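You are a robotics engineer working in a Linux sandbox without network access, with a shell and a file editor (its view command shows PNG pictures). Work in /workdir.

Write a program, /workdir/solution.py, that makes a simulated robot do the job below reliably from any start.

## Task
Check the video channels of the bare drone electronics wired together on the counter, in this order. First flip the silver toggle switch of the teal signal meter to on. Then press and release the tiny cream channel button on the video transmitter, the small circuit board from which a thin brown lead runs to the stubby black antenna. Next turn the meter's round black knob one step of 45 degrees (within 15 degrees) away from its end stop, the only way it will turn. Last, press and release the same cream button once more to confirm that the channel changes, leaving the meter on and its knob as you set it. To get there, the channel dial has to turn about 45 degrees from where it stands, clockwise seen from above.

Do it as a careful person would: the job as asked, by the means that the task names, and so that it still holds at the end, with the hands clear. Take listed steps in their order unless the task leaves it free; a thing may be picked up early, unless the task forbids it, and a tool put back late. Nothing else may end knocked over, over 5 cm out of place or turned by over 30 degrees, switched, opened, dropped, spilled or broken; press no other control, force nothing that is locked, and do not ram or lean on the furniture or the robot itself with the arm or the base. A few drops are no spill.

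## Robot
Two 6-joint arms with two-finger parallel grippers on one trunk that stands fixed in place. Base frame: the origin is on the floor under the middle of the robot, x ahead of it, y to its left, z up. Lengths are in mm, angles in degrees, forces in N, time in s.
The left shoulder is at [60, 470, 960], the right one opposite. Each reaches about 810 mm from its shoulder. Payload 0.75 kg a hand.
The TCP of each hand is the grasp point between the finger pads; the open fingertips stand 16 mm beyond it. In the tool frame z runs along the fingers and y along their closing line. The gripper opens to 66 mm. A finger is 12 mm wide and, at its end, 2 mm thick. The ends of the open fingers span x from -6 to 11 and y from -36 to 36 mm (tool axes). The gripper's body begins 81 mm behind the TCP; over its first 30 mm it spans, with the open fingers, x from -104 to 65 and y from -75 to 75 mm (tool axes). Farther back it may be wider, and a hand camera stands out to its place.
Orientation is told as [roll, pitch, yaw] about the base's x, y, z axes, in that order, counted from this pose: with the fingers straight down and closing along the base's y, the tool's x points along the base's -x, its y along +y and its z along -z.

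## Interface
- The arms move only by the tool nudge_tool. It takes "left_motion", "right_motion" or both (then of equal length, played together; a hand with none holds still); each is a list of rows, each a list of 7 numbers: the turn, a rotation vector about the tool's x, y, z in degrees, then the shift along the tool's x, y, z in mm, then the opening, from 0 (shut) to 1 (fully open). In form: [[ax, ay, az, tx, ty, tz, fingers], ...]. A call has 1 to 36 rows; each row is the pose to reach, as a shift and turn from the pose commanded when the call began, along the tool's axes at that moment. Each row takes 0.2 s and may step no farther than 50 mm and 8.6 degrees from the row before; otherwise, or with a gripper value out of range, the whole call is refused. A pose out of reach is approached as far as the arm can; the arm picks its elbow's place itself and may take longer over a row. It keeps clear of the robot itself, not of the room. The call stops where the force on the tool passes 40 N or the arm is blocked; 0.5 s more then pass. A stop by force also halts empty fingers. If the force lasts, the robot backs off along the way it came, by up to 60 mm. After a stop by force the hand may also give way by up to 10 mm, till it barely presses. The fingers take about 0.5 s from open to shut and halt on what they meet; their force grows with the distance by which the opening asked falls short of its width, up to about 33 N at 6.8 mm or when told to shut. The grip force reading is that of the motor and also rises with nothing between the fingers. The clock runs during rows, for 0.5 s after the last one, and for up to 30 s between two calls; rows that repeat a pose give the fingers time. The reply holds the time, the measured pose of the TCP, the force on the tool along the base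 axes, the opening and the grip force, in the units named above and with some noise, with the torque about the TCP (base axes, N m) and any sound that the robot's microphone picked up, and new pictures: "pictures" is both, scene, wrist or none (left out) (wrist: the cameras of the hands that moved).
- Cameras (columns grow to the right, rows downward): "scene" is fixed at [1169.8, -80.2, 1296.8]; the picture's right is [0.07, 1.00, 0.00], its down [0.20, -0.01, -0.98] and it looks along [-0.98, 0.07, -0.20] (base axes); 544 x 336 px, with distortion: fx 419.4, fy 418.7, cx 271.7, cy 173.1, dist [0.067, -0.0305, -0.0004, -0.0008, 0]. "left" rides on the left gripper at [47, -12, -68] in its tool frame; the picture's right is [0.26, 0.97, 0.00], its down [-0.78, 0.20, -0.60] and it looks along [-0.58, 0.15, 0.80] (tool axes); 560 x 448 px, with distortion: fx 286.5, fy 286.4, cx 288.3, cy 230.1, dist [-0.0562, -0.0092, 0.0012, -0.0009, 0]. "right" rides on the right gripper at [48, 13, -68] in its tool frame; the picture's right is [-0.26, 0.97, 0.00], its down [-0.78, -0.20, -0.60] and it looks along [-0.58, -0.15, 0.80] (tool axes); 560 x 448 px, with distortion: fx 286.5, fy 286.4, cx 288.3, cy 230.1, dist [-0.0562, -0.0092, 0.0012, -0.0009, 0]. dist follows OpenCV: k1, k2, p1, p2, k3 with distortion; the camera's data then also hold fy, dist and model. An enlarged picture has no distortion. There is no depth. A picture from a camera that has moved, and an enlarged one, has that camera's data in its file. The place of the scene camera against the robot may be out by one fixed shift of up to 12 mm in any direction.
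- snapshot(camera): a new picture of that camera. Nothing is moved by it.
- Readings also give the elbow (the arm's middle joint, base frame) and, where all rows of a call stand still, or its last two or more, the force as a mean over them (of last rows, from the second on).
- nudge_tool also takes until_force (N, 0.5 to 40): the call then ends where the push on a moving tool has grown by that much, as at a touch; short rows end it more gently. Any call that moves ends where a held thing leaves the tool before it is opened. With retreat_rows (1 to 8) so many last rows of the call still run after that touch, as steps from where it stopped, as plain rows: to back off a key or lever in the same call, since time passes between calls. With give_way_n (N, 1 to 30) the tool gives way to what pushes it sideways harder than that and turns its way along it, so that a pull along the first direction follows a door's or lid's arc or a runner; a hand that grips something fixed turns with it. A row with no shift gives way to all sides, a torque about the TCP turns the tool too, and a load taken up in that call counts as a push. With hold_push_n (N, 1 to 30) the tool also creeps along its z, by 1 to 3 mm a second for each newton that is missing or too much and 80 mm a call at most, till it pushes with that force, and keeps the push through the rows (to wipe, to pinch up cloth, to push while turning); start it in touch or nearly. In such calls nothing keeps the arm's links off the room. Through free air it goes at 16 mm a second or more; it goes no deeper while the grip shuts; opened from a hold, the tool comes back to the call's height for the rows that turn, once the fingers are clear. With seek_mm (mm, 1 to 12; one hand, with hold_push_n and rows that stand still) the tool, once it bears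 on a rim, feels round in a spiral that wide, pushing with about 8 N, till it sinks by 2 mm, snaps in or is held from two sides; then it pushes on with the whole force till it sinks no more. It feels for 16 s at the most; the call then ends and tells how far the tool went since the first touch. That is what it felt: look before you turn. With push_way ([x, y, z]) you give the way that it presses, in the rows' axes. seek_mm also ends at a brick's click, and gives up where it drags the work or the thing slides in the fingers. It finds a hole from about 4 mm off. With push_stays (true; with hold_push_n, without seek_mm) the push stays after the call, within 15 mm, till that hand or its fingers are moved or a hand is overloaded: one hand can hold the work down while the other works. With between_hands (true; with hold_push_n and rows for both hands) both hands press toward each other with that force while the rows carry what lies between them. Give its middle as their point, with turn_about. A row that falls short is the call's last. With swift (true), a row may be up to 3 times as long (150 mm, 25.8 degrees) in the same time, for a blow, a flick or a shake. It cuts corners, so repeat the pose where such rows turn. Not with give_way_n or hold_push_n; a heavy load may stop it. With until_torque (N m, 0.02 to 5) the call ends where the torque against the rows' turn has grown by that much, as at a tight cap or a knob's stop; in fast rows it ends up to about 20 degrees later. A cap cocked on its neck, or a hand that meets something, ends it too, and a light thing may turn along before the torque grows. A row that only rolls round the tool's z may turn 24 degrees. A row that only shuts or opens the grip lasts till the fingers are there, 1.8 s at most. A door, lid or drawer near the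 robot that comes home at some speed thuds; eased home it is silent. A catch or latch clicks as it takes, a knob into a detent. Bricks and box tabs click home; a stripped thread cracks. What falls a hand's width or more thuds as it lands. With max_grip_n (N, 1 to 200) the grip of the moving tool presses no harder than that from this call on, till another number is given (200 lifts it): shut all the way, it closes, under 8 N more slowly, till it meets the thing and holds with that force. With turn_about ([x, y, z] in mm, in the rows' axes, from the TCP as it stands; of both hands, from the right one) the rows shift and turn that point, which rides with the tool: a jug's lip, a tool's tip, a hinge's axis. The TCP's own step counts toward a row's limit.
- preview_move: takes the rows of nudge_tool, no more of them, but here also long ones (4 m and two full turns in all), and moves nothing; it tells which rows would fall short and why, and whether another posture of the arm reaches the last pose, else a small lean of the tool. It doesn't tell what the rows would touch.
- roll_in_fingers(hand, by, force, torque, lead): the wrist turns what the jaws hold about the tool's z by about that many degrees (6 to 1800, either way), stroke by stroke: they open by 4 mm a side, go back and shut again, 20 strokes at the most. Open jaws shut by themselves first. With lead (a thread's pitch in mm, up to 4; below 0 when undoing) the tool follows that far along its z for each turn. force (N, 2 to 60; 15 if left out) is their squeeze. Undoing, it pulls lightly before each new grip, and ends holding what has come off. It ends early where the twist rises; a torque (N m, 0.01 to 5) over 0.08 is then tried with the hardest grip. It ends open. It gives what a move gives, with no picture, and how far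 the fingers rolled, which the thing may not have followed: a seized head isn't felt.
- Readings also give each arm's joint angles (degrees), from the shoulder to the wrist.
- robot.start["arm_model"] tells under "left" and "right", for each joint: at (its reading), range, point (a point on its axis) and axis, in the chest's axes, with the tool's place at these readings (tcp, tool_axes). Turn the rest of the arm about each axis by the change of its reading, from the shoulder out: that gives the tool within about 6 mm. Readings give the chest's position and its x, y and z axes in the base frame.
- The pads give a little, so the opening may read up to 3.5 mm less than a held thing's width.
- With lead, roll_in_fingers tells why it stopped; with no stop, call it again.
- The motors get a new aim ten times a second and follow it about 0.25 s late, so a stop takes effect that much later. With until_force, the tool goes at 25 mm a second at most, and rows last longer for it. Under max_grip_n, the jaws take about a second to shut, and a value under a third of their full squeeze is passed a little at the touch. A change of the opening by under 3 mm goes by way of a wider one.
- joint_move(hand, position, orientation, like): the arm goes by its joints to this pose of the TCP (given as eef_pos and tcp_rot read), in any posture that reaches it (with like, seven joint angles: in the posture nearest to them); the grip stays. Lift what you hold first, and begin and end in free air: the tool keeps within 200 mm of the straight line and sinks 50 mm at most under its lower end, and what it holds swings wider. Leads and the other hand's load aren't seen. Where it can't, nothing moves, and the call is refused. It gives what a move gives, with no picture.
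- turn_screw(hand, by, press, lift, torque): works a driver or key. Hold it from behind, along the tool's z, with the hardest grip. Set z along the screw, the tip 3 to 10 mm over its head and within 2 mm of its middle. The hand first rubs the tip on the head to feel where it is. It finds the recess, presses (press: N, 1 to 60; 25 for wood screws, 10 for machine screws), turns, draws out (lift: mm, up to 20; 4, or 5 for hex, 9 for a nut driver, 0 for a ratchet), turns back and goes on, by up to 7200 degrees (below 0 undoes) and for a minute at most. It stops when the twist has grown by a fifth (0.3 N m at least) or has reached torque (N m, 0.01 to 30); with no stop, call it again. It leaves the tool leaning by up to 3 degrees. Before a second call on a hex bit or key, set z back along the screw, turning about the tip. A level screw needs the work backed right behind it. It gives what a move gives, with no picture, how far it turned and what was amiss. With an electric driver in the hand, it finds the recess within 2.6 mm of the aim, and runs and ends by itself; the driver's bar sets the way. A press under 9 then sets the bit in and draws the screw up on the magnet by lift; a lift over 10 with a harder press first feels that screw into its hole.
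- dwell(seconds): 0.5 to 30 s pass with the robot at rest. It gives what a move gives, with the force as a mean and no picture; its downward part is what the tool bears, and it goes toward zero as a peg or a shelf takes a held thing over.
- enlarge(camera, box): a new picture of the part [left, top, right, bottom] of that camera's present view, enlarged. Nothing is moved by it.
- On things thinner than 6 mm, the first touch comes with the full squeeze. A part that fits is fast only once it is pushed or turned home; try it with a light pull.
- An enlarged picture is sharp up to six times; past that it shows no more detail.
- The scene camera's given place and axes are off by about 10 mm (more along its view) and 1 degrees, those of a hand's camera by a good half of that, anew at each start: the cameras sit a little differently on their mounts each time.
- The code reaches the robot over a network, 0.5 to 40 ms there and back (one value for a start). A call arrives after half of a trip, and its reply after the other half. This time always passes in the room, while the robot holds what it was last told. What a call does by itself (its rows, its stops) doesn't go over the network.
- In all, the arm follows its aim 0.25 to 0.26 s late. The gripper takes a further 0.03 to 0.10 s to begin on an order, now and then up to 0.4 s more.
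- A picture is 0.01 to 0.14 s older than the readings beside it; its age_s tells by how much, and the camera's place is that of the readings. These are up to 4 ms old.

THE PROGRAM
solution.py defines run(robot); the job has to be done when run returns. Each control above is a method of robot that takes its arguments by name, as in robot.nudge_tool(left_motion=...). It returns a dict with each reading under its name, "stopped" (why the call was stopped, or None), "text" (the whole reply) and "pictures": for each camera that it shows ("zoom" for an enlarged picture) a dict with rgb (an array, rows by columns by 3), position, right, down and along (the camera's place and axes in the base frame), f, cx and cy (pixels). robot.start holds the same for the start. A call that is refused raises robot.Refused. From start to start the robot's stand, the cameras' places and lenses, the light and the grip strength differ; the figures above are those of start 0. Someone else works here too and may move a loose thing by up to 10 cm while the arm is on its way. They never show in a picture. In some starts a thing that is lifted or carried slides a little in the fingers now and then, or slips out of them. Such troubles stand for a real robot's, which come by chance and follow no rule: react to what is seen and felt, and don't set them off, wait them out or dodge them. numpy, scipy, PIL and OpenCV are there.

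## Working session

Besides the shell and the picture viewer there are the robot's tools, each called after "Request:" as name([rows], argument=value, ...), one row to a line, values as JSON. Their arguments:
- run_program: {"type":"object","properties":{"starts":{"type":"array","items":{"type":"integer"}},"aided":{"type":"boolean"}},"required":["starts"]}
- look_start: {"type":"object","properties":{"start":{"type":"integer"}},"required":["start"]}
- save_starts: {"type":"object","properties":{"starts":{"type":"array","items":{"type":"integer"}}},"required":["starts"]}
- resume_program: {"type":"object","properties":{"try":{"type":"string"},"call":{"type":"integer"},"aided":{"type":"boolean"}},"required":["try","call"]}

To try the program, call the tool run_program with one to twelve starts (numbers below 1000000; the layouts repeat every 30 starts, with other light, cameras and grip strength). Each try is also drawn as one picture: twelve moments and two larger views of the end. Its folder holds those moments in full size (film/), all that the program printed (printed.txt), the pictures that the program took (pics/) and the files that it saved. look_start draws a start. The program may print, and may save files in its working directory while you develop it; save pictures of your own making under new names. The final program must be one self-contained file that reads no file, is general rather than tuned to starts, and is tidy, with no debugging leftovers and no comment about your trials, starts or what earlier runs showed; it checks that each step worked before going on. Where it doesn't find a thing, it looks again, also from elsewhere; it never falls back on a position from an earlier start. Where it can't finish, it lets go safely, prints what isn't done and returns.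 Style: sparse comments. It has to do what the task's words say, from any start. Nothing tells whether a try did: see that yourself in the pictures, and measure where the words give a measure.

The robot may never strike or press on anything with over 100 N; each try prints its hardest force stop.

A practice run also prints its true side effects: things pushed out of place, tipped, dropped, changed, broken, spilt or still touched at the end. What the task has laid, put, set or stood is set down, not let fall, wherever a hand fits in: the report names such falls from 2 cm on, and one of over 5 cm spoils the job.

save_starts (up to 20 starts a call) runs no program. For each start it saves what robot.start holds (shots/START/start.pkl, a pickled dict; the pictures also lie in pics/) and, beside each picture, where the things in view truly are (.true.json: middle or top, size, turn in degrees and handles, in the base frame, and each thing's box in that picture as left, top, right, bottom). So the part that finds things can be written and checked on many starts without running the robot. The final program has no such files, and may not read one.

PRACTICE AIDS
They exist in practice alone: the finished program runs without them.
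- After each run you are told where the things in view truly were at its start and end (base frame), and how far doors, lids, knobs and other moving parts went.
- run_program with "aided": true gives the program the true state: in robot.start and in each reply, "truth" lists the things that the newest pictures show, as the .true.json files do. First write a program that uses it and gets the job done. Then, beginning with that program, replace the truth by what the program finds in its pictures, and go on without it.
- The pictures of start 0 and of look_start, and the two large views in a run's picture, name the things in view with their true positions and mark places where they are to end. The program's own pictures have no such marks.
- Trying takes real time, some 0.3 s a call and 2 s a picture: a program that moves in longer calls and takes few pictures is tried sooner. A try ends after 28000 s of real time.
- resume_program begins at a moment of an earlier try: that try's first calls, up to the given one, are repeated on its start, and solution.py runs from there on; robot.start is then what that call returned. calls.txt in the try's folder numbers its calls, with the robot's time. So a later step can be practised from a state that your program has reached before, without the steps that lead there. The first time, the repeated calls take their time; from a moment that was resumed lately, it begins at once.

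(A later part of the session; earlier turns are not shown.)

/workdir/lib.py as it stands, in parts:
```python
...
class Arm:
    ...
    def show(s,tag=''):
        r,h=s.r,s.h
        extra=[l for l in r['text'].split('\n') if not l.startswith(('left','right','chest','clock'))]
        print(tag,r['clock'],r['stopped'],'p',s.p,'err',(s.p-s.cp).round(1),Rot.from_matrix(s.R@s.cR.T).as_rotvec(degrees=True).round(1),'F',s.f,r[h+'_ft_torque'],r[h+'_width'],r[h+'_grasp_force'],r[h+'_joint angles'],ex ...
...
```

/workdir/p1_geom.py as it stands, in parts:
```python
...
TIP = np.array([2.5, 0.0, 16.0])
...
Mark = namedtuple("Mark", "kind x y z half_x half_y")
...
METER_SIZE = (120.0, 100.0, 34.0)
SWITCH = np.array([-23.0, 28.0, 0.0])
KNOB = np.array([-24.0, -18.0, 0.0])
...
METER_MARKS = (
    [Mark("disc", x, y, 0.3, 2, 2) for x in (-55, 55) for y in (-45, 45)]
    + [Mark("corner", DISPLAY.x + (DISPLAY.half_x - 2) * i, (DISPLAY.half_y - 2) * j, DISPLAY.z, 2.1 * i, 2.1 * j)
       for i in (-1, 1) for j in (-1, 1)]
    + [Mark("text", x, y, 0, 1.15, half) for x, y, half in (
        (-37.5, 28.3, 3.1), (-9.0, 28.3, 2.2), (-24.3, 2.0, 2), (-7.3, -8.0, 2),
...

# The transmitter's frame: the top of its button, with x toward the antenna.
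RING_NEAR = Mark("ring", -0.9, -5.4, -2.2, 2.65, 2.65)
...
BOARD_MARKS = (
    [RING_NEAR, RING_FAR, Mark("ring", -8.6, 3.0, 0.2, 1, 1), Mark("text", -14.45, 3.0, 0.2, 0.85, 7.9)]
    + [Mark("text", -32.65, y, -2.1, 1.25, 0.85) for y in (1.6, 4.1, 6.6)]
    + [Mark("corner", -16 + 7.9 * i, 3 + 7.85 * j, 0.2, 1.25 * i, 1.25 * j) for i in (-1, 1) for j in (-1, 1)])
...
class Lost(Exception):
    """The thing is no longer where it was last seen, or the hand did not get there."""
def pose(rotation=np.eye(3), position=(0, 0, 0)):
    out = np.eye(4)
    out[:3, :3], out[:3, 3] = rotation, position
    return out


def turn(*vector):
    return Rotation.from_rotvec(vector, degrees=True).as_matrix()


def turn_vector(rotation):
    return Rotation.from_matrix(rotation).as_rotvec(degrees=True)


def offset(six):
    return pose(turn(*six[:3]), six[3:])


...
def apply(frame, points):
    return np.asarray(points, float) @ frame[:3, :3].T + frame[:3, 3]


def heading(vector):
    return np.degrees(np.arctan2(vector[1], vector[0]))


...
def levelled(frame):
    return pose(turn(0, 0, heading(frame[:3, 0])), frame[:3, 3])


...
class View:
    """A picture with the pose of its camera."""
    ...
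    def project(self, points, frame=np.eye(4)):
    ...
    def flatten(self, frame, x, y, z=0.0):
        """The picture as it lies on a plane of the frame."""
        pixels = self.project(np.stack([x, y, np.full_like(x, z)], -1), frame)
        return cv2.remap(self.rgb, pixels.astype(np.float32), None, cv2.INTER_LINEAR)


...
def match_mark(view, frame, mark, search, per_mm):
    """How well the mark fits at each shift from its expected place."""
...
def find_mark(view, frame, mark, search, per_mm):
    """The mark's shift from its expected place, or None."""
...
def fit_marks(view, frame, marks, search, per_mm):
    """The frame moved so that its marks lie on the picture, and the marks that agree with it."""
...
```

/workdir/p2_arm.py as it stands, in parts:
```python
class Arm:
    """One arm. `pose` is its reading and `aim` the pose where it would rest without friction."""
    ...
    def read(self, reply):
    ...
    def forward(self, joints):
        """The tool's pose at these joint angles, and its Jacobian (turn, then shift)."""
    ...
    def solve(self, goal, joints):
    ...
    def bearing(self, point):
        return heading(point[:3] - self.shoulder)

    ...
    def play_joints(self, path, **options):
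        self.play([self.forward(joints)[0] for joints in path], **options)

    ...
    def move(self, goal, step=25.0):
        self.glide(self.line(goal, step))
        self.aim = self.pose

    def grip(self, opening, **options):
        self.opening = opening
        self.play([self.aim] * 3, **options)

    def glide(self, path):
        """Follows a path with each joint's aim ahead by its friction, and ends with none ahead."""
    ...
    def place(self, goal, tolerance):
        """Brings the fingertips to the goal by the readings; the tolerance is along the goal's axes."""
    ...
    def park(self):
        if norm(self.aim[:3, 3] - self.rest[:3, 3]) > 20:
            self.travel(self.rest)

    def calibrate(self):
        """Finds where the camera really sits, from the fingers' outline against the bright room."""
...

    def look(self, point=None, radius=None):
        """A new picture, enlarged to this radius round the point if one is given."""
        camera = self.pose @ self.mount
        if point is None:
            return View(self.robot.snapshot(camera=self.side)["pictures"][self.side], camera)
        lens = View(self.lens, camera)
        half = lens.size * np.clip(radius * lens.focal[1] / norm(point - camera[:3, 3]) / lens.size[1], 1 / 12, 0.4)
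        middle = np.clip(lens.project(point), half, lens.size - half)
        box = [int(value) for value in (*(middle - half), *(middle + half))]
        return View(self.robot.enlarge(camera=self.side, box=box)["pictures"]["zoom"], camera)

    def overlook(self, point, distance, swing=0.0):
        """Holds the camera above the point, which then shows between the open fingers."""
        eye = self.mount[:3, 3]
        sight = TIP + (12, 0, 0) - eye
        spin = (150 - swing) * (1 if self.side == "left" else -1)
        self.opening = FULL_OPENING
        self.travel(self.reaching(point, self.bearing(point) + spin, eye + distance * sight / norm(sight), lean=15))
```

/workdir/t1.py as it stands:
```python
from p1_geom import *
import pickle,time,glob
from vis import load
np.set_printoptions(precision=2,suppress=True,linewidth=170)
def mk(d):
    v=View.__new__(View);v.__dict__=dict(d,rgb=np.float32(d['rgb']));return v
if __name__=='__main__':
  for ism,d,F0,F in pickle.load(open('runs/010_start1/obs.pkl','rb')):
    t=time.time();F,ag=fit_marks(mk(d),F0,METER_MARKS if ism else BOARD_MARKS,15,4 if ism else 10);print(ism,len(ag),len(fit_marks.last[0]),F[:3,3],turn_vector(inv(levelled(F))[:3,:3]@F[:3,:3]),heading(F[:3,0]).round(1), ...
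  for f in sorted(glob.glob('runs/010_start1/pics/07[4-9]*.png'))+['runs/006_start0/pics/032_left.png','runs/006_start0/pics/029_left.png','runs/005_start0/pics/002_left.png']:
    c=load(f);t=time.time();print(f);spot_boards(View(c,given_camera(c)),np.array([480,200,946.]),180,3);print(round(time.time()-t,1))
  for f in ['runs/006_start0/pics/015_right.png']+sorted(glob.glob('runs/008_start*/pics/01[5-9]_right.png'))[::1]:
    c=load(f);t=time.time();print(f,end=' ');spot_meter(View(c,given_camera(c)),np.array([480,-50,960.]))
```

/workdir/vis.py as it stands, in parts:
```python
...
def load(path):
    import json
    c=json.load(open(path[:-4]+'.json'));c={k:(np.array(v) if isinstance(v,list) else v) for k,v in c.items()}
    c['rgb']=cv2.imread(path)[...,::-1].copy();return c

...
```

View /workdir/pics/a.png

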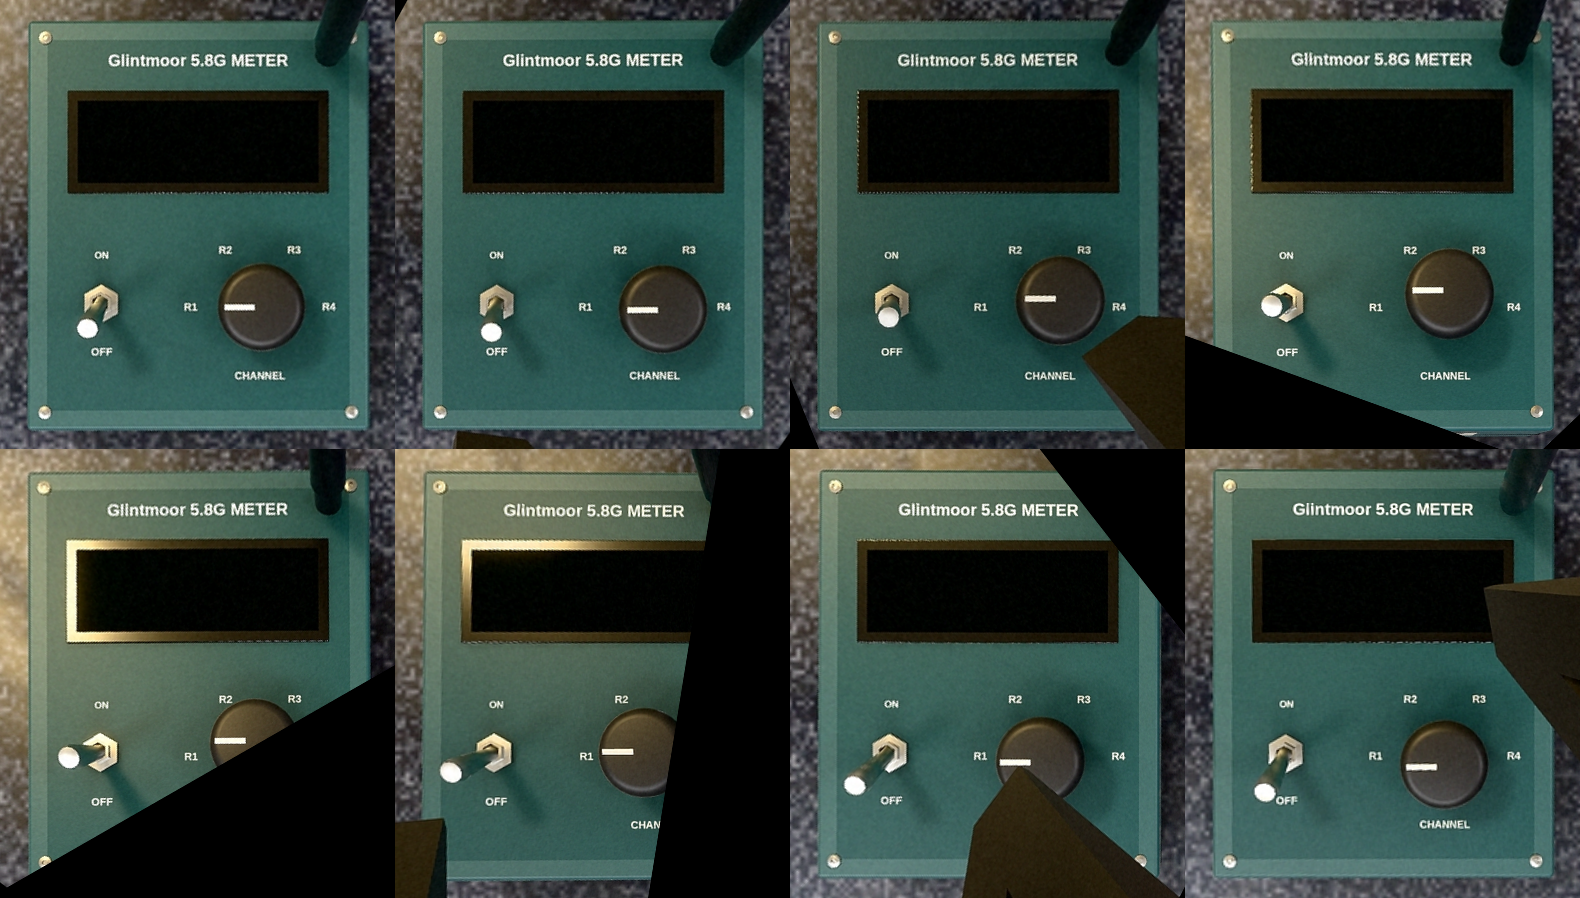

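```bash
cd /workdir && cat > ba4.py <<'EOF'
from t1 import *
O=[(mk(d),F) for d,F in pickle.load(open('mobs2.pkl','rb'))]
V=[o[0] for o in O];W=[o[1] for o in O];n=len(V)
MK=METER_MARKS+[Mark('disc',-29.2,28,21,2.8,2.8),Mark('text',-24,-11.5,22,.9,4.5)]
x=np.r_[np.zeros(6*n),np.array([m[1:4] for m in MK]).ravel()]
un=lambda x:(x[6*n:].reshape(-1,3),[W[i]@offset(x[6*i:6*i+6]) for i in range(n)])
tx=[k for k,m in enumerate(METER_MARKS) if m.kind=='text']
for se in (3,2,1):
    P,T=un(x);obs=[]
    for k,m in enumerate(MK):
        m=m._replace(x=P[k][0],y=P[k][1],z=P[k][2])
        for i in range(n):
            s=find_mark(V[i],T[i],m,se,4)
            if s is not None and match_mark(V[i],T[i],m,se,4).max()>(.9 if k!=15 else .815): obs.append((i,k,V[i].project(P[k]+s,T[i])))
    def res(x):
        P,T=un(x)
        o=np.concatenate([V[i].project(P[k],T[i])-u for i,k,u in obs])
        return np.r_[o,10*np.r_[P[tx,2],(P[:4,:2]-[m[1:3] for m in MK[:4]]).ravel(),P[1:4,2]-P[0,2],P[5:8,2]-P[4,2]],x[:6*n].reshape(n,6)[:,:3].ravel()*.01]
    r=least_squares(res,x,loss='soft_l1',f_scale=.5);x=r.x
    print(len(obs),np.median(abs(r.fun[:2*len(obs)])))
P,T=un(x)
for t in T: print(t[:3,3],turn_vector(t[:3,:3]))
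for k,m in enumerate(MK): print(m.kind,np.array(m[1:4]),P[k],np.array([norm(V[i].project(P[k],T[i])-u) for i,kk,u in obs if kk==k]).round(1))
out=[]
for z in (0,P[-1][2]):
    X,Y=np.mgrid[0:-50:-1/8,45:-45:-1/8];im=np.uint8(np.median([v.flatten(t,X,Y,z) for v,t in zip(V,T)],0)).copy()
    for a in range(-50,0,5):
        for b in range(-45,45,5): cv2.circle(im,(int((45-b)*8),int((-a)*8)),1,(255,0,255),-1)
    out.append(im)
cv2.imwrite('pics/a.png',np.hstack(out)[...,::-1])
EOF
python3 ba4.py
```

```text
96 0.05688368511525255
109 0.07056582461083849
109 0.07167248988356789
[466.16 -70.87 971.05] [ 0.5   0.8  -0.09]
[466.82 -71.43 971.72] [ 0.58  0.96 -0.18]
[468.11 -71.5  971.44] [ 0.43  0.79 -0.22]
[469.16 -70.57 972.13] [ 0.55  1.   -0.16]
[468.55 -68.96 972.39] [ 0.5   1.1  -0.14]
[467.38 -68.52 972.76] [ 0.57  1.08 -0.15]
[466.03 -68.69 972.11] [0.5  0.97 0.04]
[465.85 -70.37 971.85] [ 0.64  0.97 -0.17]
disc [-55.  -45.    0.3] [-55.01 -45.     0.26] [0.2 0.3 0.2 0.5]
disc [-55.   45.    0.3] [-54.99  44.99   0.26] [0.1 0.2 0.3 0.1 0.3]
disc [ 55.  -45.    0.3] [ 55.   -45.     0.26] []
disc [55.  45.   0.3] [55.   45.01  0.25] [0.1 0.2 0.6 0.5 0.2 0.1 0.7 0.3]
corner [ 11.6 -36.4   0.3] [ 11.31 -36.18   0.41] [0.3 0.1 0.3 0.4 0.1 0.2]
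corner [11.6 36.4  0.3] [11.34 35.9   0.41] [0.4 0.3 0.1 1.3 0.5 0.2]
corner [ 37.6 -36.4   0.3] [ 37.16 -36.14   0.41] [0.1 0.  0.2 0.2 0.3 0. ]
corner [37.6 36.4  0.3] [36.98 35.82  0.42] [0.2 0.2 0.8 0.7 1.2 0.3]
text [-37.5  28.3   0. ] [-37.    28.36  -0.  ] [0.1 0.2 0.2 0.2 0.1 0. ]
text [-9.  28.3  0. ] [-8.83 28.19 -0.  ] [0.1 0.  0.1 0.2 0.1 0.  0.1 0.1]
text [-24.3   2.    0. ] [-24.03   2.36  -0.  ] [0.  0.1 0.1 0.  0.2 0.  0.  0.1]
text [-7.3 -8.   0. ] [-7.33 -7.86  0.  ] [0.  0.1 0.1 0.1 0.1 0.1 0.2 0.1]
text [ -7.3 -28.4   0. ] [ -7.32 -28.13  -0.  ] [0.  0.1 0.1 0.1 0.1 0.1 0.2]
text [-24.3 -38.5   0. ] [-24.01 -38.33  -0.  ] [0.1 0.1 0.1 0.1 0.1 0.1]
text [-44.4 -18.2   0. ] [-44.25 -17.73  -0.  ] [0.  0.1 0.2 0.1 0.1]
text [47.8 -0.3  0. ] [48.18  0.14  0.  ] [0.2 0.2 0.1 0.2 0.3 0. ]
disc [-29.2  28.   21. ] [-29.56  28.45  21.18] [0.1 0.2 0.4 0.1 0.2 0. ]
text [-24.  -11.5  22. ] [-24.04 -12.15  16.17] [0.1 0.3 0.1 0.1 0.1 0.1 0.2 0.1]
```

View /workdir/pics/a.png

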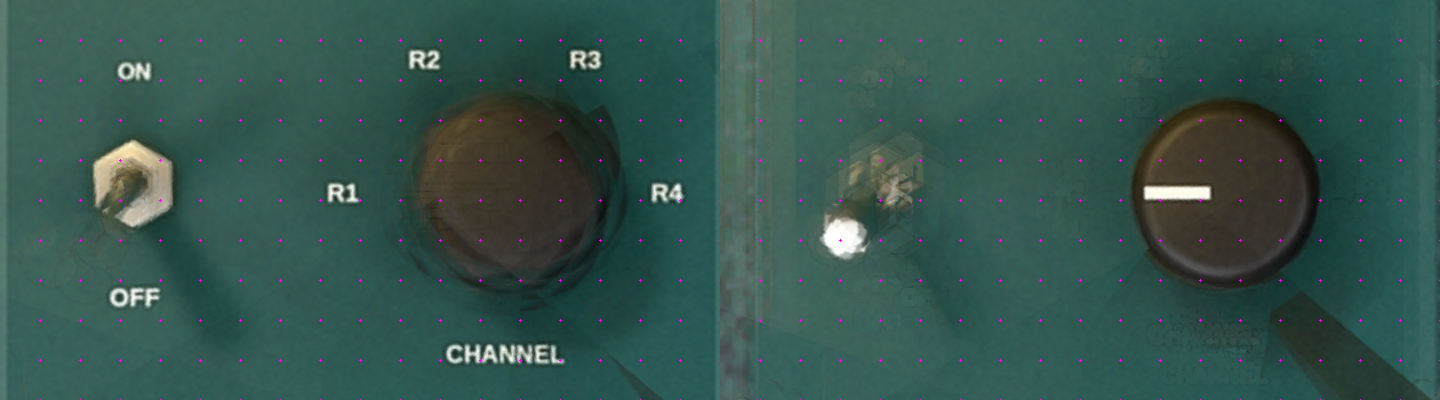

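```bash
cd /workdir && python3 - <<'EOF'
s=open('p1_geom.py').read()
a=s.index('SWITCH = ');b=s.index("# The transmitter's frame")
s=s[:a]+'''SWITCH = np.array([-23.0, 28.3, 0.0])
LEVER_OFF, LEVER_ON = (Mark("disc", SWITCH[0] + throw, SWITCH[1], 21.2, 2.7, 2.7) for throw in (-6.5, 6.5))
KNOB = np.array([-24.0, -18.0, 0.0])
KNOB_RADIUS, KNOB_TOP = 11.8, 16.2
DISPLAY = Mark("display", 24.2, 0, 0.4, 14.9, 38)
METER_MARKS = (
    [Mark("disc", x, y, 0.3, 2, 2) for x in (-55, 55) for y in (-45, 45)]
    + [Mark("corner", DISPLAY.x + (DISPLAY.half_x - 2) * i, (DISPLAY.half_y - 2) * j, DISPLAY.z, 2.1 * i, 2.1 * j)
       for i in (-1, 1) for j in (-1, 1)]
    + [Mark("text", x, y, 0, 1.15, half) for x, y, half in (
        (-37.0, 28.3, 3.1), (-8.8, 28.2, 2.2), (-24.0, 2.35, 2), (-7.3, -7.85, 2),
        (-7.3, -28.15, 2), (-24.0, -38.3, 2), (-44.25, -17.75, 7.4))]
    + [Mark("text", 48.2, 0.15, 0, 1.8, 26.4)])

'''+s[b:]
open('p1_geom.py','w').write(s)
s=open('p2_arm.py').read()
a=s.index('    def look(');b=s.index('    def overlook')
s=s[:a]+'''    def look(self, point, radius):
        """A new picture, enlarged to this radius round the point where that is worth it."""
        camera = self.pose @ self.mount
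        lens = View(self.lens, camera)
        share = max(radius * lens.focal[1] / norm(point - camera[:3, 3]) / lens.size[1], 1 / 12)
        if share > 0.35:
            return View(self.robot.snapshot(camera=self.side)["pictures"][self.side], camera)
        half = lens.size * share
        middle = np.clip(lens.project(point), half, lens.size - half)
        box = [int(value) for value in (*(middle - half), *(middle + half))]
        return View(self.robot.enlarge(camera=self.side, box=box)["pictures"]["zoom"], camera)

'''+s[b:]
open('p2_arm.py','w').write(s)
EOF
cat > p3_things.py <<'EOF'
class Thing:
    """Something on the counter. `frame` is its pose as the camera of `arm` sees it."""

    def __init__(self, arm=None, frame=None):
        self.arm, self.frame, self.view = arm, frame, None

    def track(self, search):
        view = self.arm.look(apply(self.frame, self.middle), self.radius + search)
        frame, agreeing = fit_marks(view, self.frame, self.marks, search, self.per_mm)
        log(self, view, frame, agreeing)  #D
        if len(agreeing) < 6:
            raise Lost(f"the {self.name} is not where it was")
        self.frame, self.view = frame, view

    def hand(self):
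        return inv(self.frame) @ self.arm.pose

    def reaching(self, point, yaw, **options):
        level = levelled(self.frame)
        return inv(level) @ self.arm.reaching(apply(level, point), yaw, **options)

    def go(self, hand, tolerance):
        """The thing lies level, so any tilt that it seems to have is the hand's own."""
        way = apply(hand, TIP) - apply(self.hand(), TIP)
        self.frame[:3, 3] += (levelled(self.frame) - self.frame)[:3, :3] @ way
        self.arm.place(self.frame @ hand, tolerance)

    def servo(self, hand, tolerance):
        """Brings the hand to this pose on the thing, by sight; the tolerance is along the hand's axes."""
        for _ in range(6):
            self.go(hand, 0.7 * np.asarray(tolerance))
            self.track(8)
            if (abs(apply(inv(hand) @ self.hand(), TIP) - TIP) < tolerance).all():
                return
        raise Lost(f"the hand does not settle over the {self.name}")


class Meter(Thing):
    name, marks, per_mm, middle, radius = "meter", METER_MARKS, 4, (0, 0, 0), 75


class Transmitter(Thing):
    name, marks, per_mm, middle, radius = "transmitter", BOARD_MARKS, 10, (-15, 2, 0), 20


OBS = []  #D
def log(thing, view, frame, agreeing):  #D
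    import pickle  #D
    OBS.append((thing.name, dict(view.__dict__, rgb=np.uint8(view.rgb)), thing.frame.copy(), frame.copy(), thing.arm.pose))  #D
    pickle.dump(OBS[-1], open('obs%03d.pkl' % len(OBS), 'wb'))  #D
    print('see', len(OBS), thing.name, thing.arm.side, 't', thing.arm.reply['clock'], 'n', len(agreeing), frame[:3, 3], turn_vector(frame[:3, :3] @ inv(levelled(frame))[:3, :3])[:2], '%.1f' % heading(frame[:3, 0]), 'tip', apply(inv(frame) @ thing.arm.pose, TIP))  #D
np.set_printoptions(precision=2, suppress=True, linewidth=170)  #D
EOF
cat > exp.py <<'EOF'
def run(robot):
    d=np.array([t for t in robot.start['truth'] if t['name']=='channel dial'][0]['pivot'])
    R,L=Arm(robot,'right'),Arm(robot,'left')
    M=Meter(R,pose(position=d+[24,18,0]));B=Transmitter(L,pose(turn(0,0,-72),d+[62,216,-28]))
    R.calibrate()
    R.overlook(M.frame[:3,3],230);M.track(20)
    yaw=heading(M.frame[:3,0])-90
    held=TIP+(0,-15.5,0);P=SWITCH+(-2.5,0,17)
    R.opening=56
    R.move(M.frame@M.reaching(P+(0,0,90),yaw,held=held))
    M.servo(M.reaching(P+(0,0,25),yaw,held=held),3)
    M.servo(M.reaching(P,yaw,held=held),(1.5,1,1))
    for w in (40,36,32,28,24,22): R.grip(w);print(w,R.width,R.reply['right_grasp_force']);M.track(5)
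    R.grip(56);M.track(8)
    R.overlook(M.frame[:3,3],230);M.track(15)
    R.park()
    L.calibrate()
    L.overlook(B.frame[:3,3],200);B.track(15)
    yaw=heading(B.frame[:3,0]);L.opening=1
    L.move(B.frame@B.reaching((2.5,0,90),yaw));B.track(15)
    B.servo(B.reaching((2.5,0,30),yaw),4)
    B.servo(B.reaching((2.5,0,8),yaw),(1,.7,2.5))
    q=L.solve(L.aim,L.joints);rate=L.forward(q)[1][5,1];gap=apply(B.hand(),TIP)[2];print('rate',rate,'gap',gap)
    for k in range(1,9):
        L.play_joints([q+np.eye(6)[1]*(-4*k+j)/rate for j in (2,0,0)]);print(4*k,apply(L.pose,TIP),L.reply['left_ft_force'],L.joints-q);B.track(4)
        if L.clicked:break
    L.play_joints([q+np.eye(6)[1]*j/rate for j in (-10,0,10,20,25,25)]);B.track(6)
    L.park()
    R.overlook(M.frame[:3,3],230);M.track(15)
    P=KNOB+(0,0,7);yaw=R.bearing(apply(M.frame,P))+22.5;R.opening=42
    R.move(M.frame@M.reaching(P+(0,0,100),yaw,toward=yaw))
    M.servo(M.reaching(P+(0,0,30),yaw,toward=yaw),3)
    H=M.reaching(P,yaw,toward=yaw);M.servo(H,(1.2,.8,1.5))
    R.grip(0,max_grip_n=10);print(R.width,R.reply['right_grasp_force']);M.track(6)
    c=apply(M.frame,P);ax=M.frame[:3,2]
    for k in range(3):
        A=R.aim;R.glide([pose(turn(*ax*-a),c-turn(*ax*-a)@c)@A for a in np.linspace(0,15,8)[1:]]);print(R.width,R.reply['right_ft_torque']);M.track(10)
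    R.grip(42);M.track(8)
    R.overlook(M.frame[:3,3],230);M.track(15)
    R.park()
EOF
cat p1_geom.py p2_arm.py p3_things.py exp.py > solution.py; python3 -c "import solution"
```

```text
(no output)
```

Request:
run_program(starts=[0], aided=true)

```text
start 0: the program crashed; ended at 182 s after 83 calls; force stops 0; side effects: meter dial is still touched; picture: runs/013_start0/film.png
truly, at the start (base frame, mm): meter power switch middle [443.0, -42.0, 987.0], turned to -18.0 degrees (shut -18.0, open 18.0); channel dial middle [446.0, -88.0, 985.0], turned to -0.0 degrees (shut 0.0, open 180.0); battery pack middle [461.0, 455.0, 949.0], turned -87.0 degrees; black battery lead middle [462.0, 406.0, 949.0]; balance lead middle [464.0, 407.0, 946.0]; red battery lead middle [468.0, 406.0, 949.0]; balance plug middle [459.0, 385.0, 942.0], turned -134.0 degrees; third drone motor bell middle [400.0, 308.0, 950.0], turned to -0.0 degrees (shut 0.0, open 360.0); battery plug middle [468.0, 377.0, 943.0], turned 78.0 degrees; drone power socket middle [469.0, 371.0, 943.0], turned 78.0 degrees; motor leads middle [432.0, 304.0, 946.0]; red power lead middle [477.0, 337.0, 942.0]; fourth drone motor middle [413.0, 267.0, 947.0], turned 9.0 degrees; motor leads middle [436.0, 281.0, 945.0]; fourth drone motor bell middle [411.0, 258.0, 947.0], turned to 0.2 degrees (shut 0.0, open 360.0); flight stack case lid middle [546.0, 375.0, 974.0], turned to -0.0 degrees (shut 0.0, open 170.0)
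truly, at the end (base frame, mm): meter power switch middle [451.0, -41.0, 988.0], turned to 3.5 degrees (shut -18.0, open 18.0); channel dial middle [448.0, -87.0, 985.0], turned to 15.2 degrees (shut 0.0, open 180.0); video signal meter middle [473.0, -70.0, 993.0], turned -92.0 degrees; stubby antenna middle [549.0, 54.0, 947.0], turned -79.0 degrees; antenna socket middle [539.0, 75.0, 947.0], turned -79.0 degrees; antenna lead plug middle [518.0, 119.0, 945.0], turned 120.0 degrees; receiver aerial middle [487.0, 137.0, 946.0], turned -75.0 degrees; video transmitter board middle [505.0, 144.0, 943.0], turned 123.0 degrees; throttle stick middle [690.0, -192.0, 995.0], turned to -26.0 degrees (shut -26.0, open 26.0); battery pack middle [461.0, 455.0, 949.0], turned -87.0 degrees; radio receiver middle [485.0, 174.0, 942.0], turned -88.0 degrees; black battery lead middle [462.0, 406.0, 949.0]; red battery lead middle [468.0, 406.0, 949.0]; transmitter control wire middle [497.0, 188.0, 944.0]; third drone motor bell middle [400.0, 308.0, 950.0], turned to -0.0 degrees (shut 0.0, open 360.0); transmitter video wire middle [503.0, 189.0, 945.0]
truly, parts that move: meter power switch turns from -18 (shut) to 18 (open) degrees: -18 at the start, -18 to 3.5 on the way, 3.5 at the end; channel dial turns from 0 (shut) to 180 (open) degrees: -0 at the start, -0 to 15.2 on the way, 15.2 at the end; third drone motor bell turns from 0 (shut) to 360 (open) degrees: -0 at the start, -0 to -0 on the way, -0 at the end; fourth drone motor bell turns from 0 (shut) to 360 (open) degrees: 0.2 at the start, 0.2 to 0.2 on the way, 0.2 at the end; flight stack case lid turns from 0 (shut) to 170 (open) degrees: -0 at the start, -0 to -0 on the way, -0 at the end; throttle stick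 turns from -26 (shut) to 26 (open) degrees: -26 at the start, -26 to -26 on the way, -26 at the end; first drone motor bell turns from 0 (shut) to 360 (open) degrees: -0 at the start, -0 to -0 on the way, -0 at the end; second drone motor bell turns from 0 (shut) to 360 (open) degrees: 0 at the start, 0 to 0 on the way, 0 at the end
-0.07  0.22  0.17 -0.34 -0.01]
see 17 transmitter left t 134.6 n 8 [510.04 121.39 946.78] [ 1.32 -3.3 ] -72.3 tip [ 2.81 -0.26  8.05]
8 [510.4  118.89 954.59] [2.5, -2.0, 3.4] [ 0.   -0.07  0.22 -0.03 -0.34 -0.01]
see 18 transmitter left t 135.9 n 8 [510.09 121.31 946.71] [ 1.31 -3.4 ] -72.3 tip [2.38 0.06 7.89]
12 [510.23 118.93 953.28] [-7.9, 6.0, 1.9] [ 0.    0.03  0.22 -0.03 -0.24 -0.01]
see 19 transmitter left t 137.2 n 8 [510.12 121.09 946.8 ] [ 1.34 -3.35] -72.2 tip [ 2.06 -0.14  6.51]
16 [510.49 119.56 948.79] [-2.3, 1.6, 3.4] [ 0.    0.53  0.22 -0.23 -0.24 -0.01]
see 20 transmitter left t 138.4 n 8 [509.51 121.05 946.76] [ 1.4  -3.32] -72.3 tip [1.7  0.61 2.  ]
   !! 139.7 ['heard: click']
20 [510.89 119.59 946.58] [-16.0, 14.0, -3.0] [-0.1   0.93 -0.08 -0.03  0.06 -0.01]
see 21 transmitter left t 139.7 n 8 [509.83 121.05 946.53] [ 1.62 -3.28] -72.2 tip [1.71 0.57 0.03]
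see 22 transmitter left t 141.5 n 8 [511.24 121.25 947.17] [ 1.14 -3.48] -72.2 tip [ 1.94  0.4  22.16]
see 23 meter right t 155.4 n 15 [468.71 -70.37 971.49] [0.14 0.81] -1.8 tip [-17.96 -21.82 134.03]
   place [-10.76   1.92 -66.69] [10.21 -3.78 -0.03]
   place [-0.52 -1.78 -0.27] [-0.05 -0.32 -0.38]
see 24 meter right t 167.2 n 9 [472.15 -69.13 973.11] [0.49 1.07] -2.1 tip [-24.66 -19.58  35.69]
   place [ -0.81   0.65 -28.72] [ 2.37 -1.74 -0.42]
   place [ 0.56 -0.21 -2.39] [ 0.12 -0.14  0.25]
   place [-0.32 -0.05  0.51] [ 0.17 -0.27 -0.06]
see 25 meter right t 176.1 n 11 [472.61 -69.56 973.18] [0.8  0.91] -2.1 tip [-23.75 -17.44   6.6 ]
23.2 9.5
see 26 meter right t 178.7 n 9 [472.42 -69.63 973.6 ] [0.83 1.26] -1.9 tip [-23.96 -17.63   6.25]
23.2 [-0.41, 0.2, 0.0]
see 27 meter right t 181.8 n 5 [472.9  -70.28 972.15] [1.24 3.23] -2.1 tip [-24.38 -17.65   6.87]
Traceback (most recent call last):
  File "solution.py", line 628, in run
    A=R.aim;R.glide([pose(turn(*ax*-a),c-turn(*ax*-a)@c)@A for a in np.linspace(0,15,8)[1:]]);print(R.width,R.reply['right_ft_torque']);M.track(10)
                                                                                                                                        ~~~~~~~^^^^
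  File "solution.py", line 551, in track
    raise Lost(f"the {self.name} is not where it was")
<run_path>.Lost: the meter is not where it was
```

```bash
cd /workdir && head -50 runs/013_start0/printed.txt; cat > show.py <<'EOF'
# usage: show.py run ncols mode idx...   (mode: raw scale | flat)
from t1 import *
import sys
run,nc,mode=sys.argv[1],int(sys.argv[2]),sys.argv[3]
out=[]
for k in sys.argv[4:]:
    r=run
    if ':' in k: r,k=k.split(':')
    name,d,F0,F,P=pickle.load(open(glob.glob('runs/%s*/obs%03d.pkl'%(r,int(k)))[0],'rb'))[:5];v=mk(d)
    if mode=='flat':
        X,Y=np.mgrid[66:-66:396j,58:-58:348j] if name=='meter' else np.mgrid[8:-36:396j,22:-16.67:348j]
        im=np.uint8(v.flatten(F,X,Y,0)).copy()
    else: im=cv2.resize(np.uint8(v.rgb),(int(560*float(mode)),int(448*float(mode))),interpolation=cv2.INTER_AREA)
    cv2.putText(im,r+' '+k,(3,14),0,.5,(255,255,0),1);out.append(im)
while len(out)%nc: out.append(out[0]*0)
cv2.imwrite('pics/a.png',np.vstack([np.hstack(out[i:i+nc]) for i in range(0,len(out),nc)])[...,::-1])
EOF
python3 show.py 013 4 0.75 3 6 9 10 11 15 21 22 23 25 26 27
```

```text
mount [ 34.47  10.57 -62.54] [-0.1  -0.45 -0.09] 0.19677246136536816 149
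see 1 meter right t 16.8 n 15 [466.05 -70.7  971.51] [0.15 0.87] -0.1 tip [-11.73 -21.14 142.79]
   place [ 14.8   12.31 -63.42] [ 6.62 -6.33  0.01]
   place [ 1.41 -0.52  1.07] [ 0.1  -0.01  0.19]
see 2 meter right t 23.7 n 13 [468.42 -72.54 972.03] [0.32 1.12] -0.2 tip [-12.3   31.34  43.49]
   place [ 2.98 -2.31  1.86] [-0.06 -0.26  0.37]
   place [-0.31  0.15 -1.05] [-0.06  0.13 -0.14]
see 3 meter right t 29.8 n 12 [468.51 -72.31 972.33] [0.44 1.09] -0.3 tip [-10.44  27.29  45.69]
   place [  4.1    3.52 -25.63] [ 2.1  -1.79 -0.36]
   place [-1.52 -0.87  2.49] [-0.22  0.15  0.14]
   place [ 1.11  0.61 -2.51] [ 0.28 -0.24 -0.13]
   place [ 0.8  -0.3   1.01] [ 0.18 -0.24 -0.13]
   place [ 0.19  0.1  -0.99] [ 0.18 -0.04  0.21]
   place [-0.99 -0.09  0.95] [-0.12  0.05 -0.08]
   place [ 0.31  0.05 -1.18] [ 0.18 -0.04  0.01]
see 4 meter right t 68.2 n 12 [468.95 -72.79 972.4 ] [0.39 1.03] -0.3 tip [-9.5  28.66 19.19]
40 40.0 0.2
see 5 meter right t 69.7 n 10 [469.11 -72.74 972.36] [0.4  1.14] -0.3 tip [-10.13  28.82  19.09]
36 36.3 0.8
see 6 meter right t 71.3 n 11 [469.78 -72.54 972.15] [0.49 1.19] -0.8 tip [-11.7  28.6  18.1]
32 32.4 0.7
see 7 meter right t 72.8 n 10 [470.38 -72.48 972.11] [0.45 1.15] -1.2 tip [-12.59  28.43  18.16]
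28 28.3 0.3
see 8 meter right t 74.2 n 9 [470.96 -72.33 972.29] [0.44 1.11] -1.7 tip [-13.35  28.17  18.08]
24 24.4 0.1
see 9 meter right t 75.5 n 8 [471.45 -72.33 972.27] [0.36 1.19] -2.1 tip [-14.07  28.03  18.11]
22 22.5 0.3
see 10 meter right t 76.8 n 9 [471.41 -72.41 971.96] [0.96 1.39] -2.1 tip [-14.14  28.19  18.18]
see 11 meter right t 78.6 n 13 [471.46 -72.34 972.2 ] [0.38 1.05] -2.0 tip [-13.9   27.97  18.4 ]
see 12 meter right t 84.0 n 15 [468.51 -70.52 971.5 ] [0.09 0.85] -1.9 tip [-13.85 -25.57 140.74]
mount [ 47.81 -12.69 -69.44] [-0.16  0.55 -0.52] 0.1976562909895972 155
see 13 transmitter left t 106.7 n 10 [515.   126.14 945.37] [ 2.67 -2.54] -71.5 tip [-6.27 -0.36 98.81]
see 14 transmitter left t 114.5 n 8 [515.51 122.41 948.16] [ 1.24 -3.11] -71.7 tip [ 1.56  1.99 84.56]
   place [ -8.23  11.46 -52.75] [-1.87 -4.2  -0.38]
   place [-1.41  0.57 -3.72] [-0.41 -0.38  0.17]
   place [ 0.21 -0.8  -1.65] [-0.12  0.02 -0.18]
see 15 transmitter left t 124.6 n 8 [511.76 121.68 947.17] [ 1.1  -3.52] -72.2 tip [ 2.84 -0.1  32.45]
   place [ -3.53   3.57 -23.93] [-1.77 -1.97 -0.33]
   place [-0.12  0.71  4.11] [ 0.13 -0.03  0.08]
   place [ 0.38 -0.45 -0.21] [ 0.3   0.44 -0.07]
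see 16 transmitter left t 133.3 n 8 [510.22 121.01 947.  ] [ 1.26 -3.44] -72.2 tip [ 1.9  -0.36  8.23]
rate -9.945019929903896 gap 8.227022889831044
4 [510.19 118.45 954.78] [-6.8, 3.9, -1.4] [ 0.   -0.07  0.22  0.17 -0.34 -0.01]
see 17 transmitter left t 134.6 n 8 [510.04 121.39 946.78] [ 1.32 -3.3 ] -72.3 tip [ 2.81 -0.26  8.05]
8 [510.4  118.89 954.59] [2.5, -2.0, 3.4] [ 0.   -0.07  0.22 -0.03 -0.34 -0.01]
see 18 transmitter left t 135.9 n 8 [510.09 121.31 946.71] [ 1.31 -3.4 ] -72.3 tip [2.38 0.06 7.89]
12 [510.23 118.93 953.28] [-7.9, 6.0, 1.9] [ 0.    0.03  0.22 -0.03 -0.24 -0.01]
see 19 transmitter left t 137.2 n 8 [510.12 121.09 946.8 ] [ 1.34 -3.35] -72.2 tip [ 2.06 -0.14  6.51]
16 [510.49 119.56 948.79] [-2.3, 1.6, 3.4] [ 0.    0.53  0.22 -0.23 -0.24 -0.01]
see 20 transmitter left t 138.4 n 8 [509.51 121.05 946.76] [ 1.4  -3.32] -72.3 tip [1.7  0.61 2.  ]
```

View /workdir/pics/a.png

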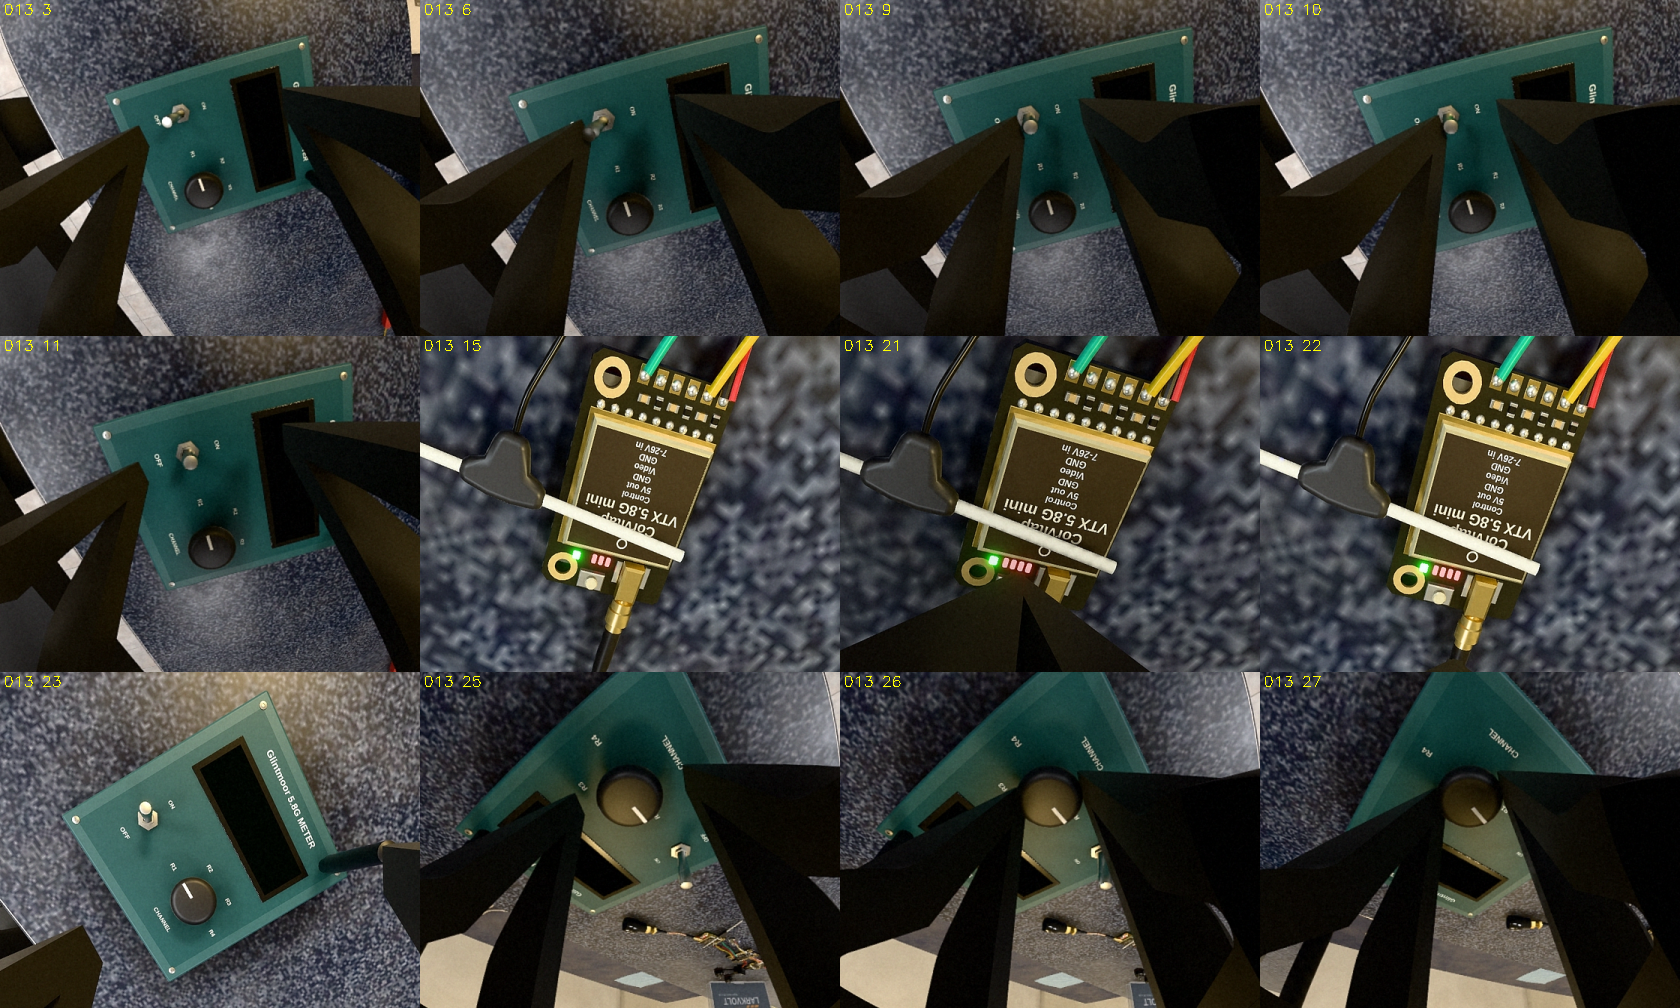

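```bash
cd /workdir && python3 - <<'EOF'
import json,glob
for s in range(30):
    for f in glob.glob('shots/%d/pics/*.true.json'%s):
        t=[x for x in json.load(open(f))['things'] if x['name']=='channel dial']
        if t: print(s,t[0]['pivot'][:2],end='; ');break
EOF
cat > exp.py <<'EOF'
def run(robot):
    d=np.array([t for t in robot.start['truth'] if t['name']=='channel dial'][0]['pivot'])
    R,L=Arm(robot,'right'),Arm(robot,'left')
    M=Meter(R,pose(position=d+[24,18,0]))
    R.calibrate()
    R.overlook(M.frame[:3,3],230);M.track(20)
    yaw=heading(M.frame[:3,0])-90
    held=TIP+(0,-20,0);P=SWITCH+(-2.5,0,16.5)
    R.opening=66
    R.move(M.frame@M.reaching(P+(0,0,90),yaw,held=held))
    M.servo(M.reaching(P+(0,0,25),yaw,held=held),5)
    M.servo(M.reaching(P,yaw,held=held),(2,2,1.8))
    for w in (44,38,32,26):
        rows=[[0]*6+[x/66] for x in np.linspace(R.opening,w,13)[1:]]
        R.read(robot.nudge_tool(right_motion=rows));R.opening=w
        print(w,R.width,R.reply['right_grasp_force']);M.track(5);print(apply(M.hand(),TIP-(0,R.width/2,0)))
    R.grip(66);M.track(8)
    R.overlook(M.frame[:3,3],230);M.track(15)
    R.park()
EOF
cat p1_geom.py p2_arm.py p3_things.py exp.py > solution.py; python3 -c "import solution"
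```

```text
0 [446.0, -88.0]; 1 [446.0, -38.0]; 2 [396.0, -38.0]; 3 [446.0, -88.0]; 4 [446.0, -38.0]; 5 [396.0, -38.0]; 6 [446.0, -88.0]; 7 [446.0, -38.0]; 8 [496.0, -38.0]; 9 [446.0, -88.0]; 10 [446.0, -38.0]; 11 [496.0, -38.0]; 12 [446.0, -38.0]; 13 [496.0, -38.0]; 14 [446.0, -38.0]; 15 [396.0, -38.0]; 16 [446.0, -38.0]; 17 [496.0, -38.0]; 18 [396.0, -38.0]; 19 [396.0, -38.0]; 20 [496.0, -38.0]; 21 [496.0, -38.0]; 22 [396.0, -38.0]; 23 [496.0, -38.0]; 24 [496.0, -38.0]; 25 [496.0, -38.0]; 26 [496.0, -38.0]; 27 [496.0, -38.0]; 28 [496.0, -38.0]; 29 [496.0, -38.0]; 
```

Request:
run_program(starts=[0], aided=true)

```text
start 0: the program ran to its end; ended at 59 s after 29 calls; force stops 0; side effects: none; picture: runs/014_start0/film.png
truly, at the start (base frame, mm): meter power switch middle [443.0, -42.0, 987.0], turned to -18.0 degrees (shut -18.0, open 18.0); channel dial middle [446.0, -88.0, 985.0], turned to -0.0 degrees (shut 0.0, open 180.0); battery pack middle [461.0, 455.0, 949.0], turned -87.0 degrees; black battery lead middle [462.0, 406.0, 949.0]; balance lead middle [464.0, 407.0, 946.0]; red battery lead middle [468.0, 406.0, 949.0]; balance plug middle [459.0, 385.0, 942.0], turned -134.0 degrees; third drone motor bell middle [400.0, 308.0, 950.0], turned to -0.0 degrees (shut 0.0, open 360.0); battery plug middle [468.0, 377.0, 943.0], turned 78.0 degrees; drone power socket middle [469.0, 371.0, 943.0], turned 78.0 degrees; motor leads middle [432.0, 304.0, 946.0]; red power lead middle [477.0, 337.0, 942.0]; fourth drone motor middle [413.0, 267.0, 947.0], turned 9.0 degrees; motor leads middle [436.0, 281.0, 945.0]; fourth drone motor bell middle [411.0, 258.0, 947.0], turned to 0.2 degrees (shut 0.0, open 360.0); flight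 stack case lid middle [546.0, 375.0, 974.0], turned to -0.0 degrees (shut 0.0, open 170.0)
truly, at the end (base frame, mm): meter power switch middle [453.0, -38.0, 987.0], turned to -18.0 degrees (shut -18.0, open 18.0); channel dial middle [451.0, -84.0, 985.0], turned to 0.0 degrees (shut 0.0, open 180.0); battery pack middle [461.0, 455.0, 949.0], turned -87.0 degrees; black battery lead middle [462.0, 406.0, 949.0]; balance lead middle [464.0, 407.0, 946.0]; red battery lead middle [468.0, 406.0, 949.0]; balance plug middle [459.0, 385.0, 942.0], turned -134.0 degrees; third drone motor bell middle [400.0, 308.0, 950.0], turned to -0.0 degrees (shut 0.0, open 360.0); battery plug middle [468.0, 377.0, 943.0], turned 78.0 degrees; drone power socket middle [469.0, 371.0, 943.0], turned 78.0 degrees; motor leads middle [432.0, 304.0, 946.0]; red power lead middle [477.0, 337.0, 942.0]; fourth drone motor middle [413.0, 267.0, 947.0], turned 9.0 degrees; motor leads middle [436.0, 281.0, 945.0]; fourth drone motor bell middle [411.0, 258.0, 947.0], turned to 0.2 degrees (shut 0.0, open 360.0); flight stack case lid middle [546.0, 375.0, 974.0], turned to -0.0 degrees (shut 0.0, open 170.0)
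truly, parts that move: meter power switch turns from -18 (shut) to 18 (open) degrees: -18 at the start, -18 to -11.3 on the way, -18 at the end; channel dial turns from 0 (shut) to 180 (open) degrees: -0 at the start, -0 to -0 on the way, 0 at the end; third drone motor bell turns from 0 (shut) to 360 (open) degrees: -0 at the start, -0 to -0 on the way, -0 at the end; fourth drone motor bell turns from 0 (shut) to 360 (open) degrees: 0.2 at the start, 0.2 to 0.2 on the way, 0.2 at the end; flight stack case lid turns from 0 (shut) to 170 (open) degrees: -0 at the start, -0 to -0 on the way, -0 at the end; throttle stick turns from -26 (shut) to 26 (open) degrees: -26 at the start, -26 to -26 on the way, -26 at the end
mount [ 34.48  10.57 -62.55] [-0.1  -0.46 -0.09] 0.19696133436052862 148
see 1 meter right t 16.5 n 15 [466.03 -70.95 971.56] [0.15 0.87] -0.1 tip [-16.23 -18.86 141.74]
   place [ 13.91  13.33 -60.32] [ 6.3  -6.21 -0.19]
   place [ 1.61 -1.29 -0.14] [ 0.38  0.19 -0.03]
see 2 meter right t 23.2 n 14 [468.3  -72.49 972.26] [0.33 1.09] -0.3 tip [-8.84 30.86 44.97]
   place [  7.78   0.81 -24.11] [ 2.48 -1.97 -0.07]
   place [-0.77  0.74 -1.43] [-0.24 -0.36  0.31]
   place [ 0.91  0.45 -0.98] [ 0.35 -0.05 -0.13]
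see 3 meter right t 32.0 n 12 [468.75 -72.65 972.74] [0.4  1.12] -0.3 tip [-5.53 28.77 20.7 ]
44 44.2 0.3
see 4 meter right t 35.1 n 11 [469.66 -72.51 972.63] [0.47 1.12] -0.9 tip [-7.12 28.99 21.05]
[-28.88  29.08  17.16]
38 38.5 0.2
see 5 meter right t 39.0 n 10 [471.86 -71.89 972.55] [0.48 1.17] -2.4 tip [-10.95  28.95  21.05]
[-29.9   28.5   17.68]
32 32.5 1.5
see 6 meter right t 42.2 n 11 [473.59 -71.54 972.47] [0.45 1.22] -3.9 tip [-13.88  28.45  21.1 ]
[-29.86  27.64  18.27]
26 26.2 0.8
see 7 meter right t 46.2 n 9 [475.71 -70.96 972.6 ] [0.32 1.33] -5.4 tip [-16.77  27.25  21.17]
[-29.63  26.27  18.89]
see 8 meter right t 48.1 n 12 [475.62 -70.93 972.38] [0.3  1.07] -5.4 tip [-17.7   27.11  21.42]
see 9 meter right t 53.5 n 15 [472.91 -69.25 971.3 ] [0.31 0.94] -5.3 tip [-15.96 -28.21 141.16]
```

```bash
cd /workdir && cat > exp.py <<'EOF'
def run(robot):
    d=np.array([t for t in robot.start['truth'] if t['name']=='channel dial'][0]['pivot'])
    R,L=Arm(robot,'right'),Arm(robot,'left')
    M=Meter(R,pose(position=d+[24,18,0]))
    R.calibrate()
    R.overlook(M.frame[:3,3],230);M.track(20)
    yaw=heading(M.frame[:3,0])-90
    P=SWITCH+(-19,0,17)
    R.opening=1
    R.move(M.frame@M.reaching(P+(0,0,90),yaw))
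    M.servo(M.reaching(P+(0,0,25),yaw),5)
    H=M.reaching(P+(25,0,0),yaw);H[0,3]-=25
    M.servo(H,(2,2,1.8));print(H)
    way=levelled(M.frame)[:3,:3]@(18.5,0,-8)
    R.glide([pose(position=way*k/20)@R.aim for k in range(1,21)]);M.track(8)
    R.glide([pose(position=np.array((-8,0,25))*k/5)@R.aim for k in range(1,6)]);M.track(8)
    R.overlook(M.frame[:3,3],230);M.track(15)
    R.park()
EOF
cat p1_geom.py p2_arm.py p3_things.py exp.py > solution.py; python3 -c "import solution"
```

```text
(no output)
```

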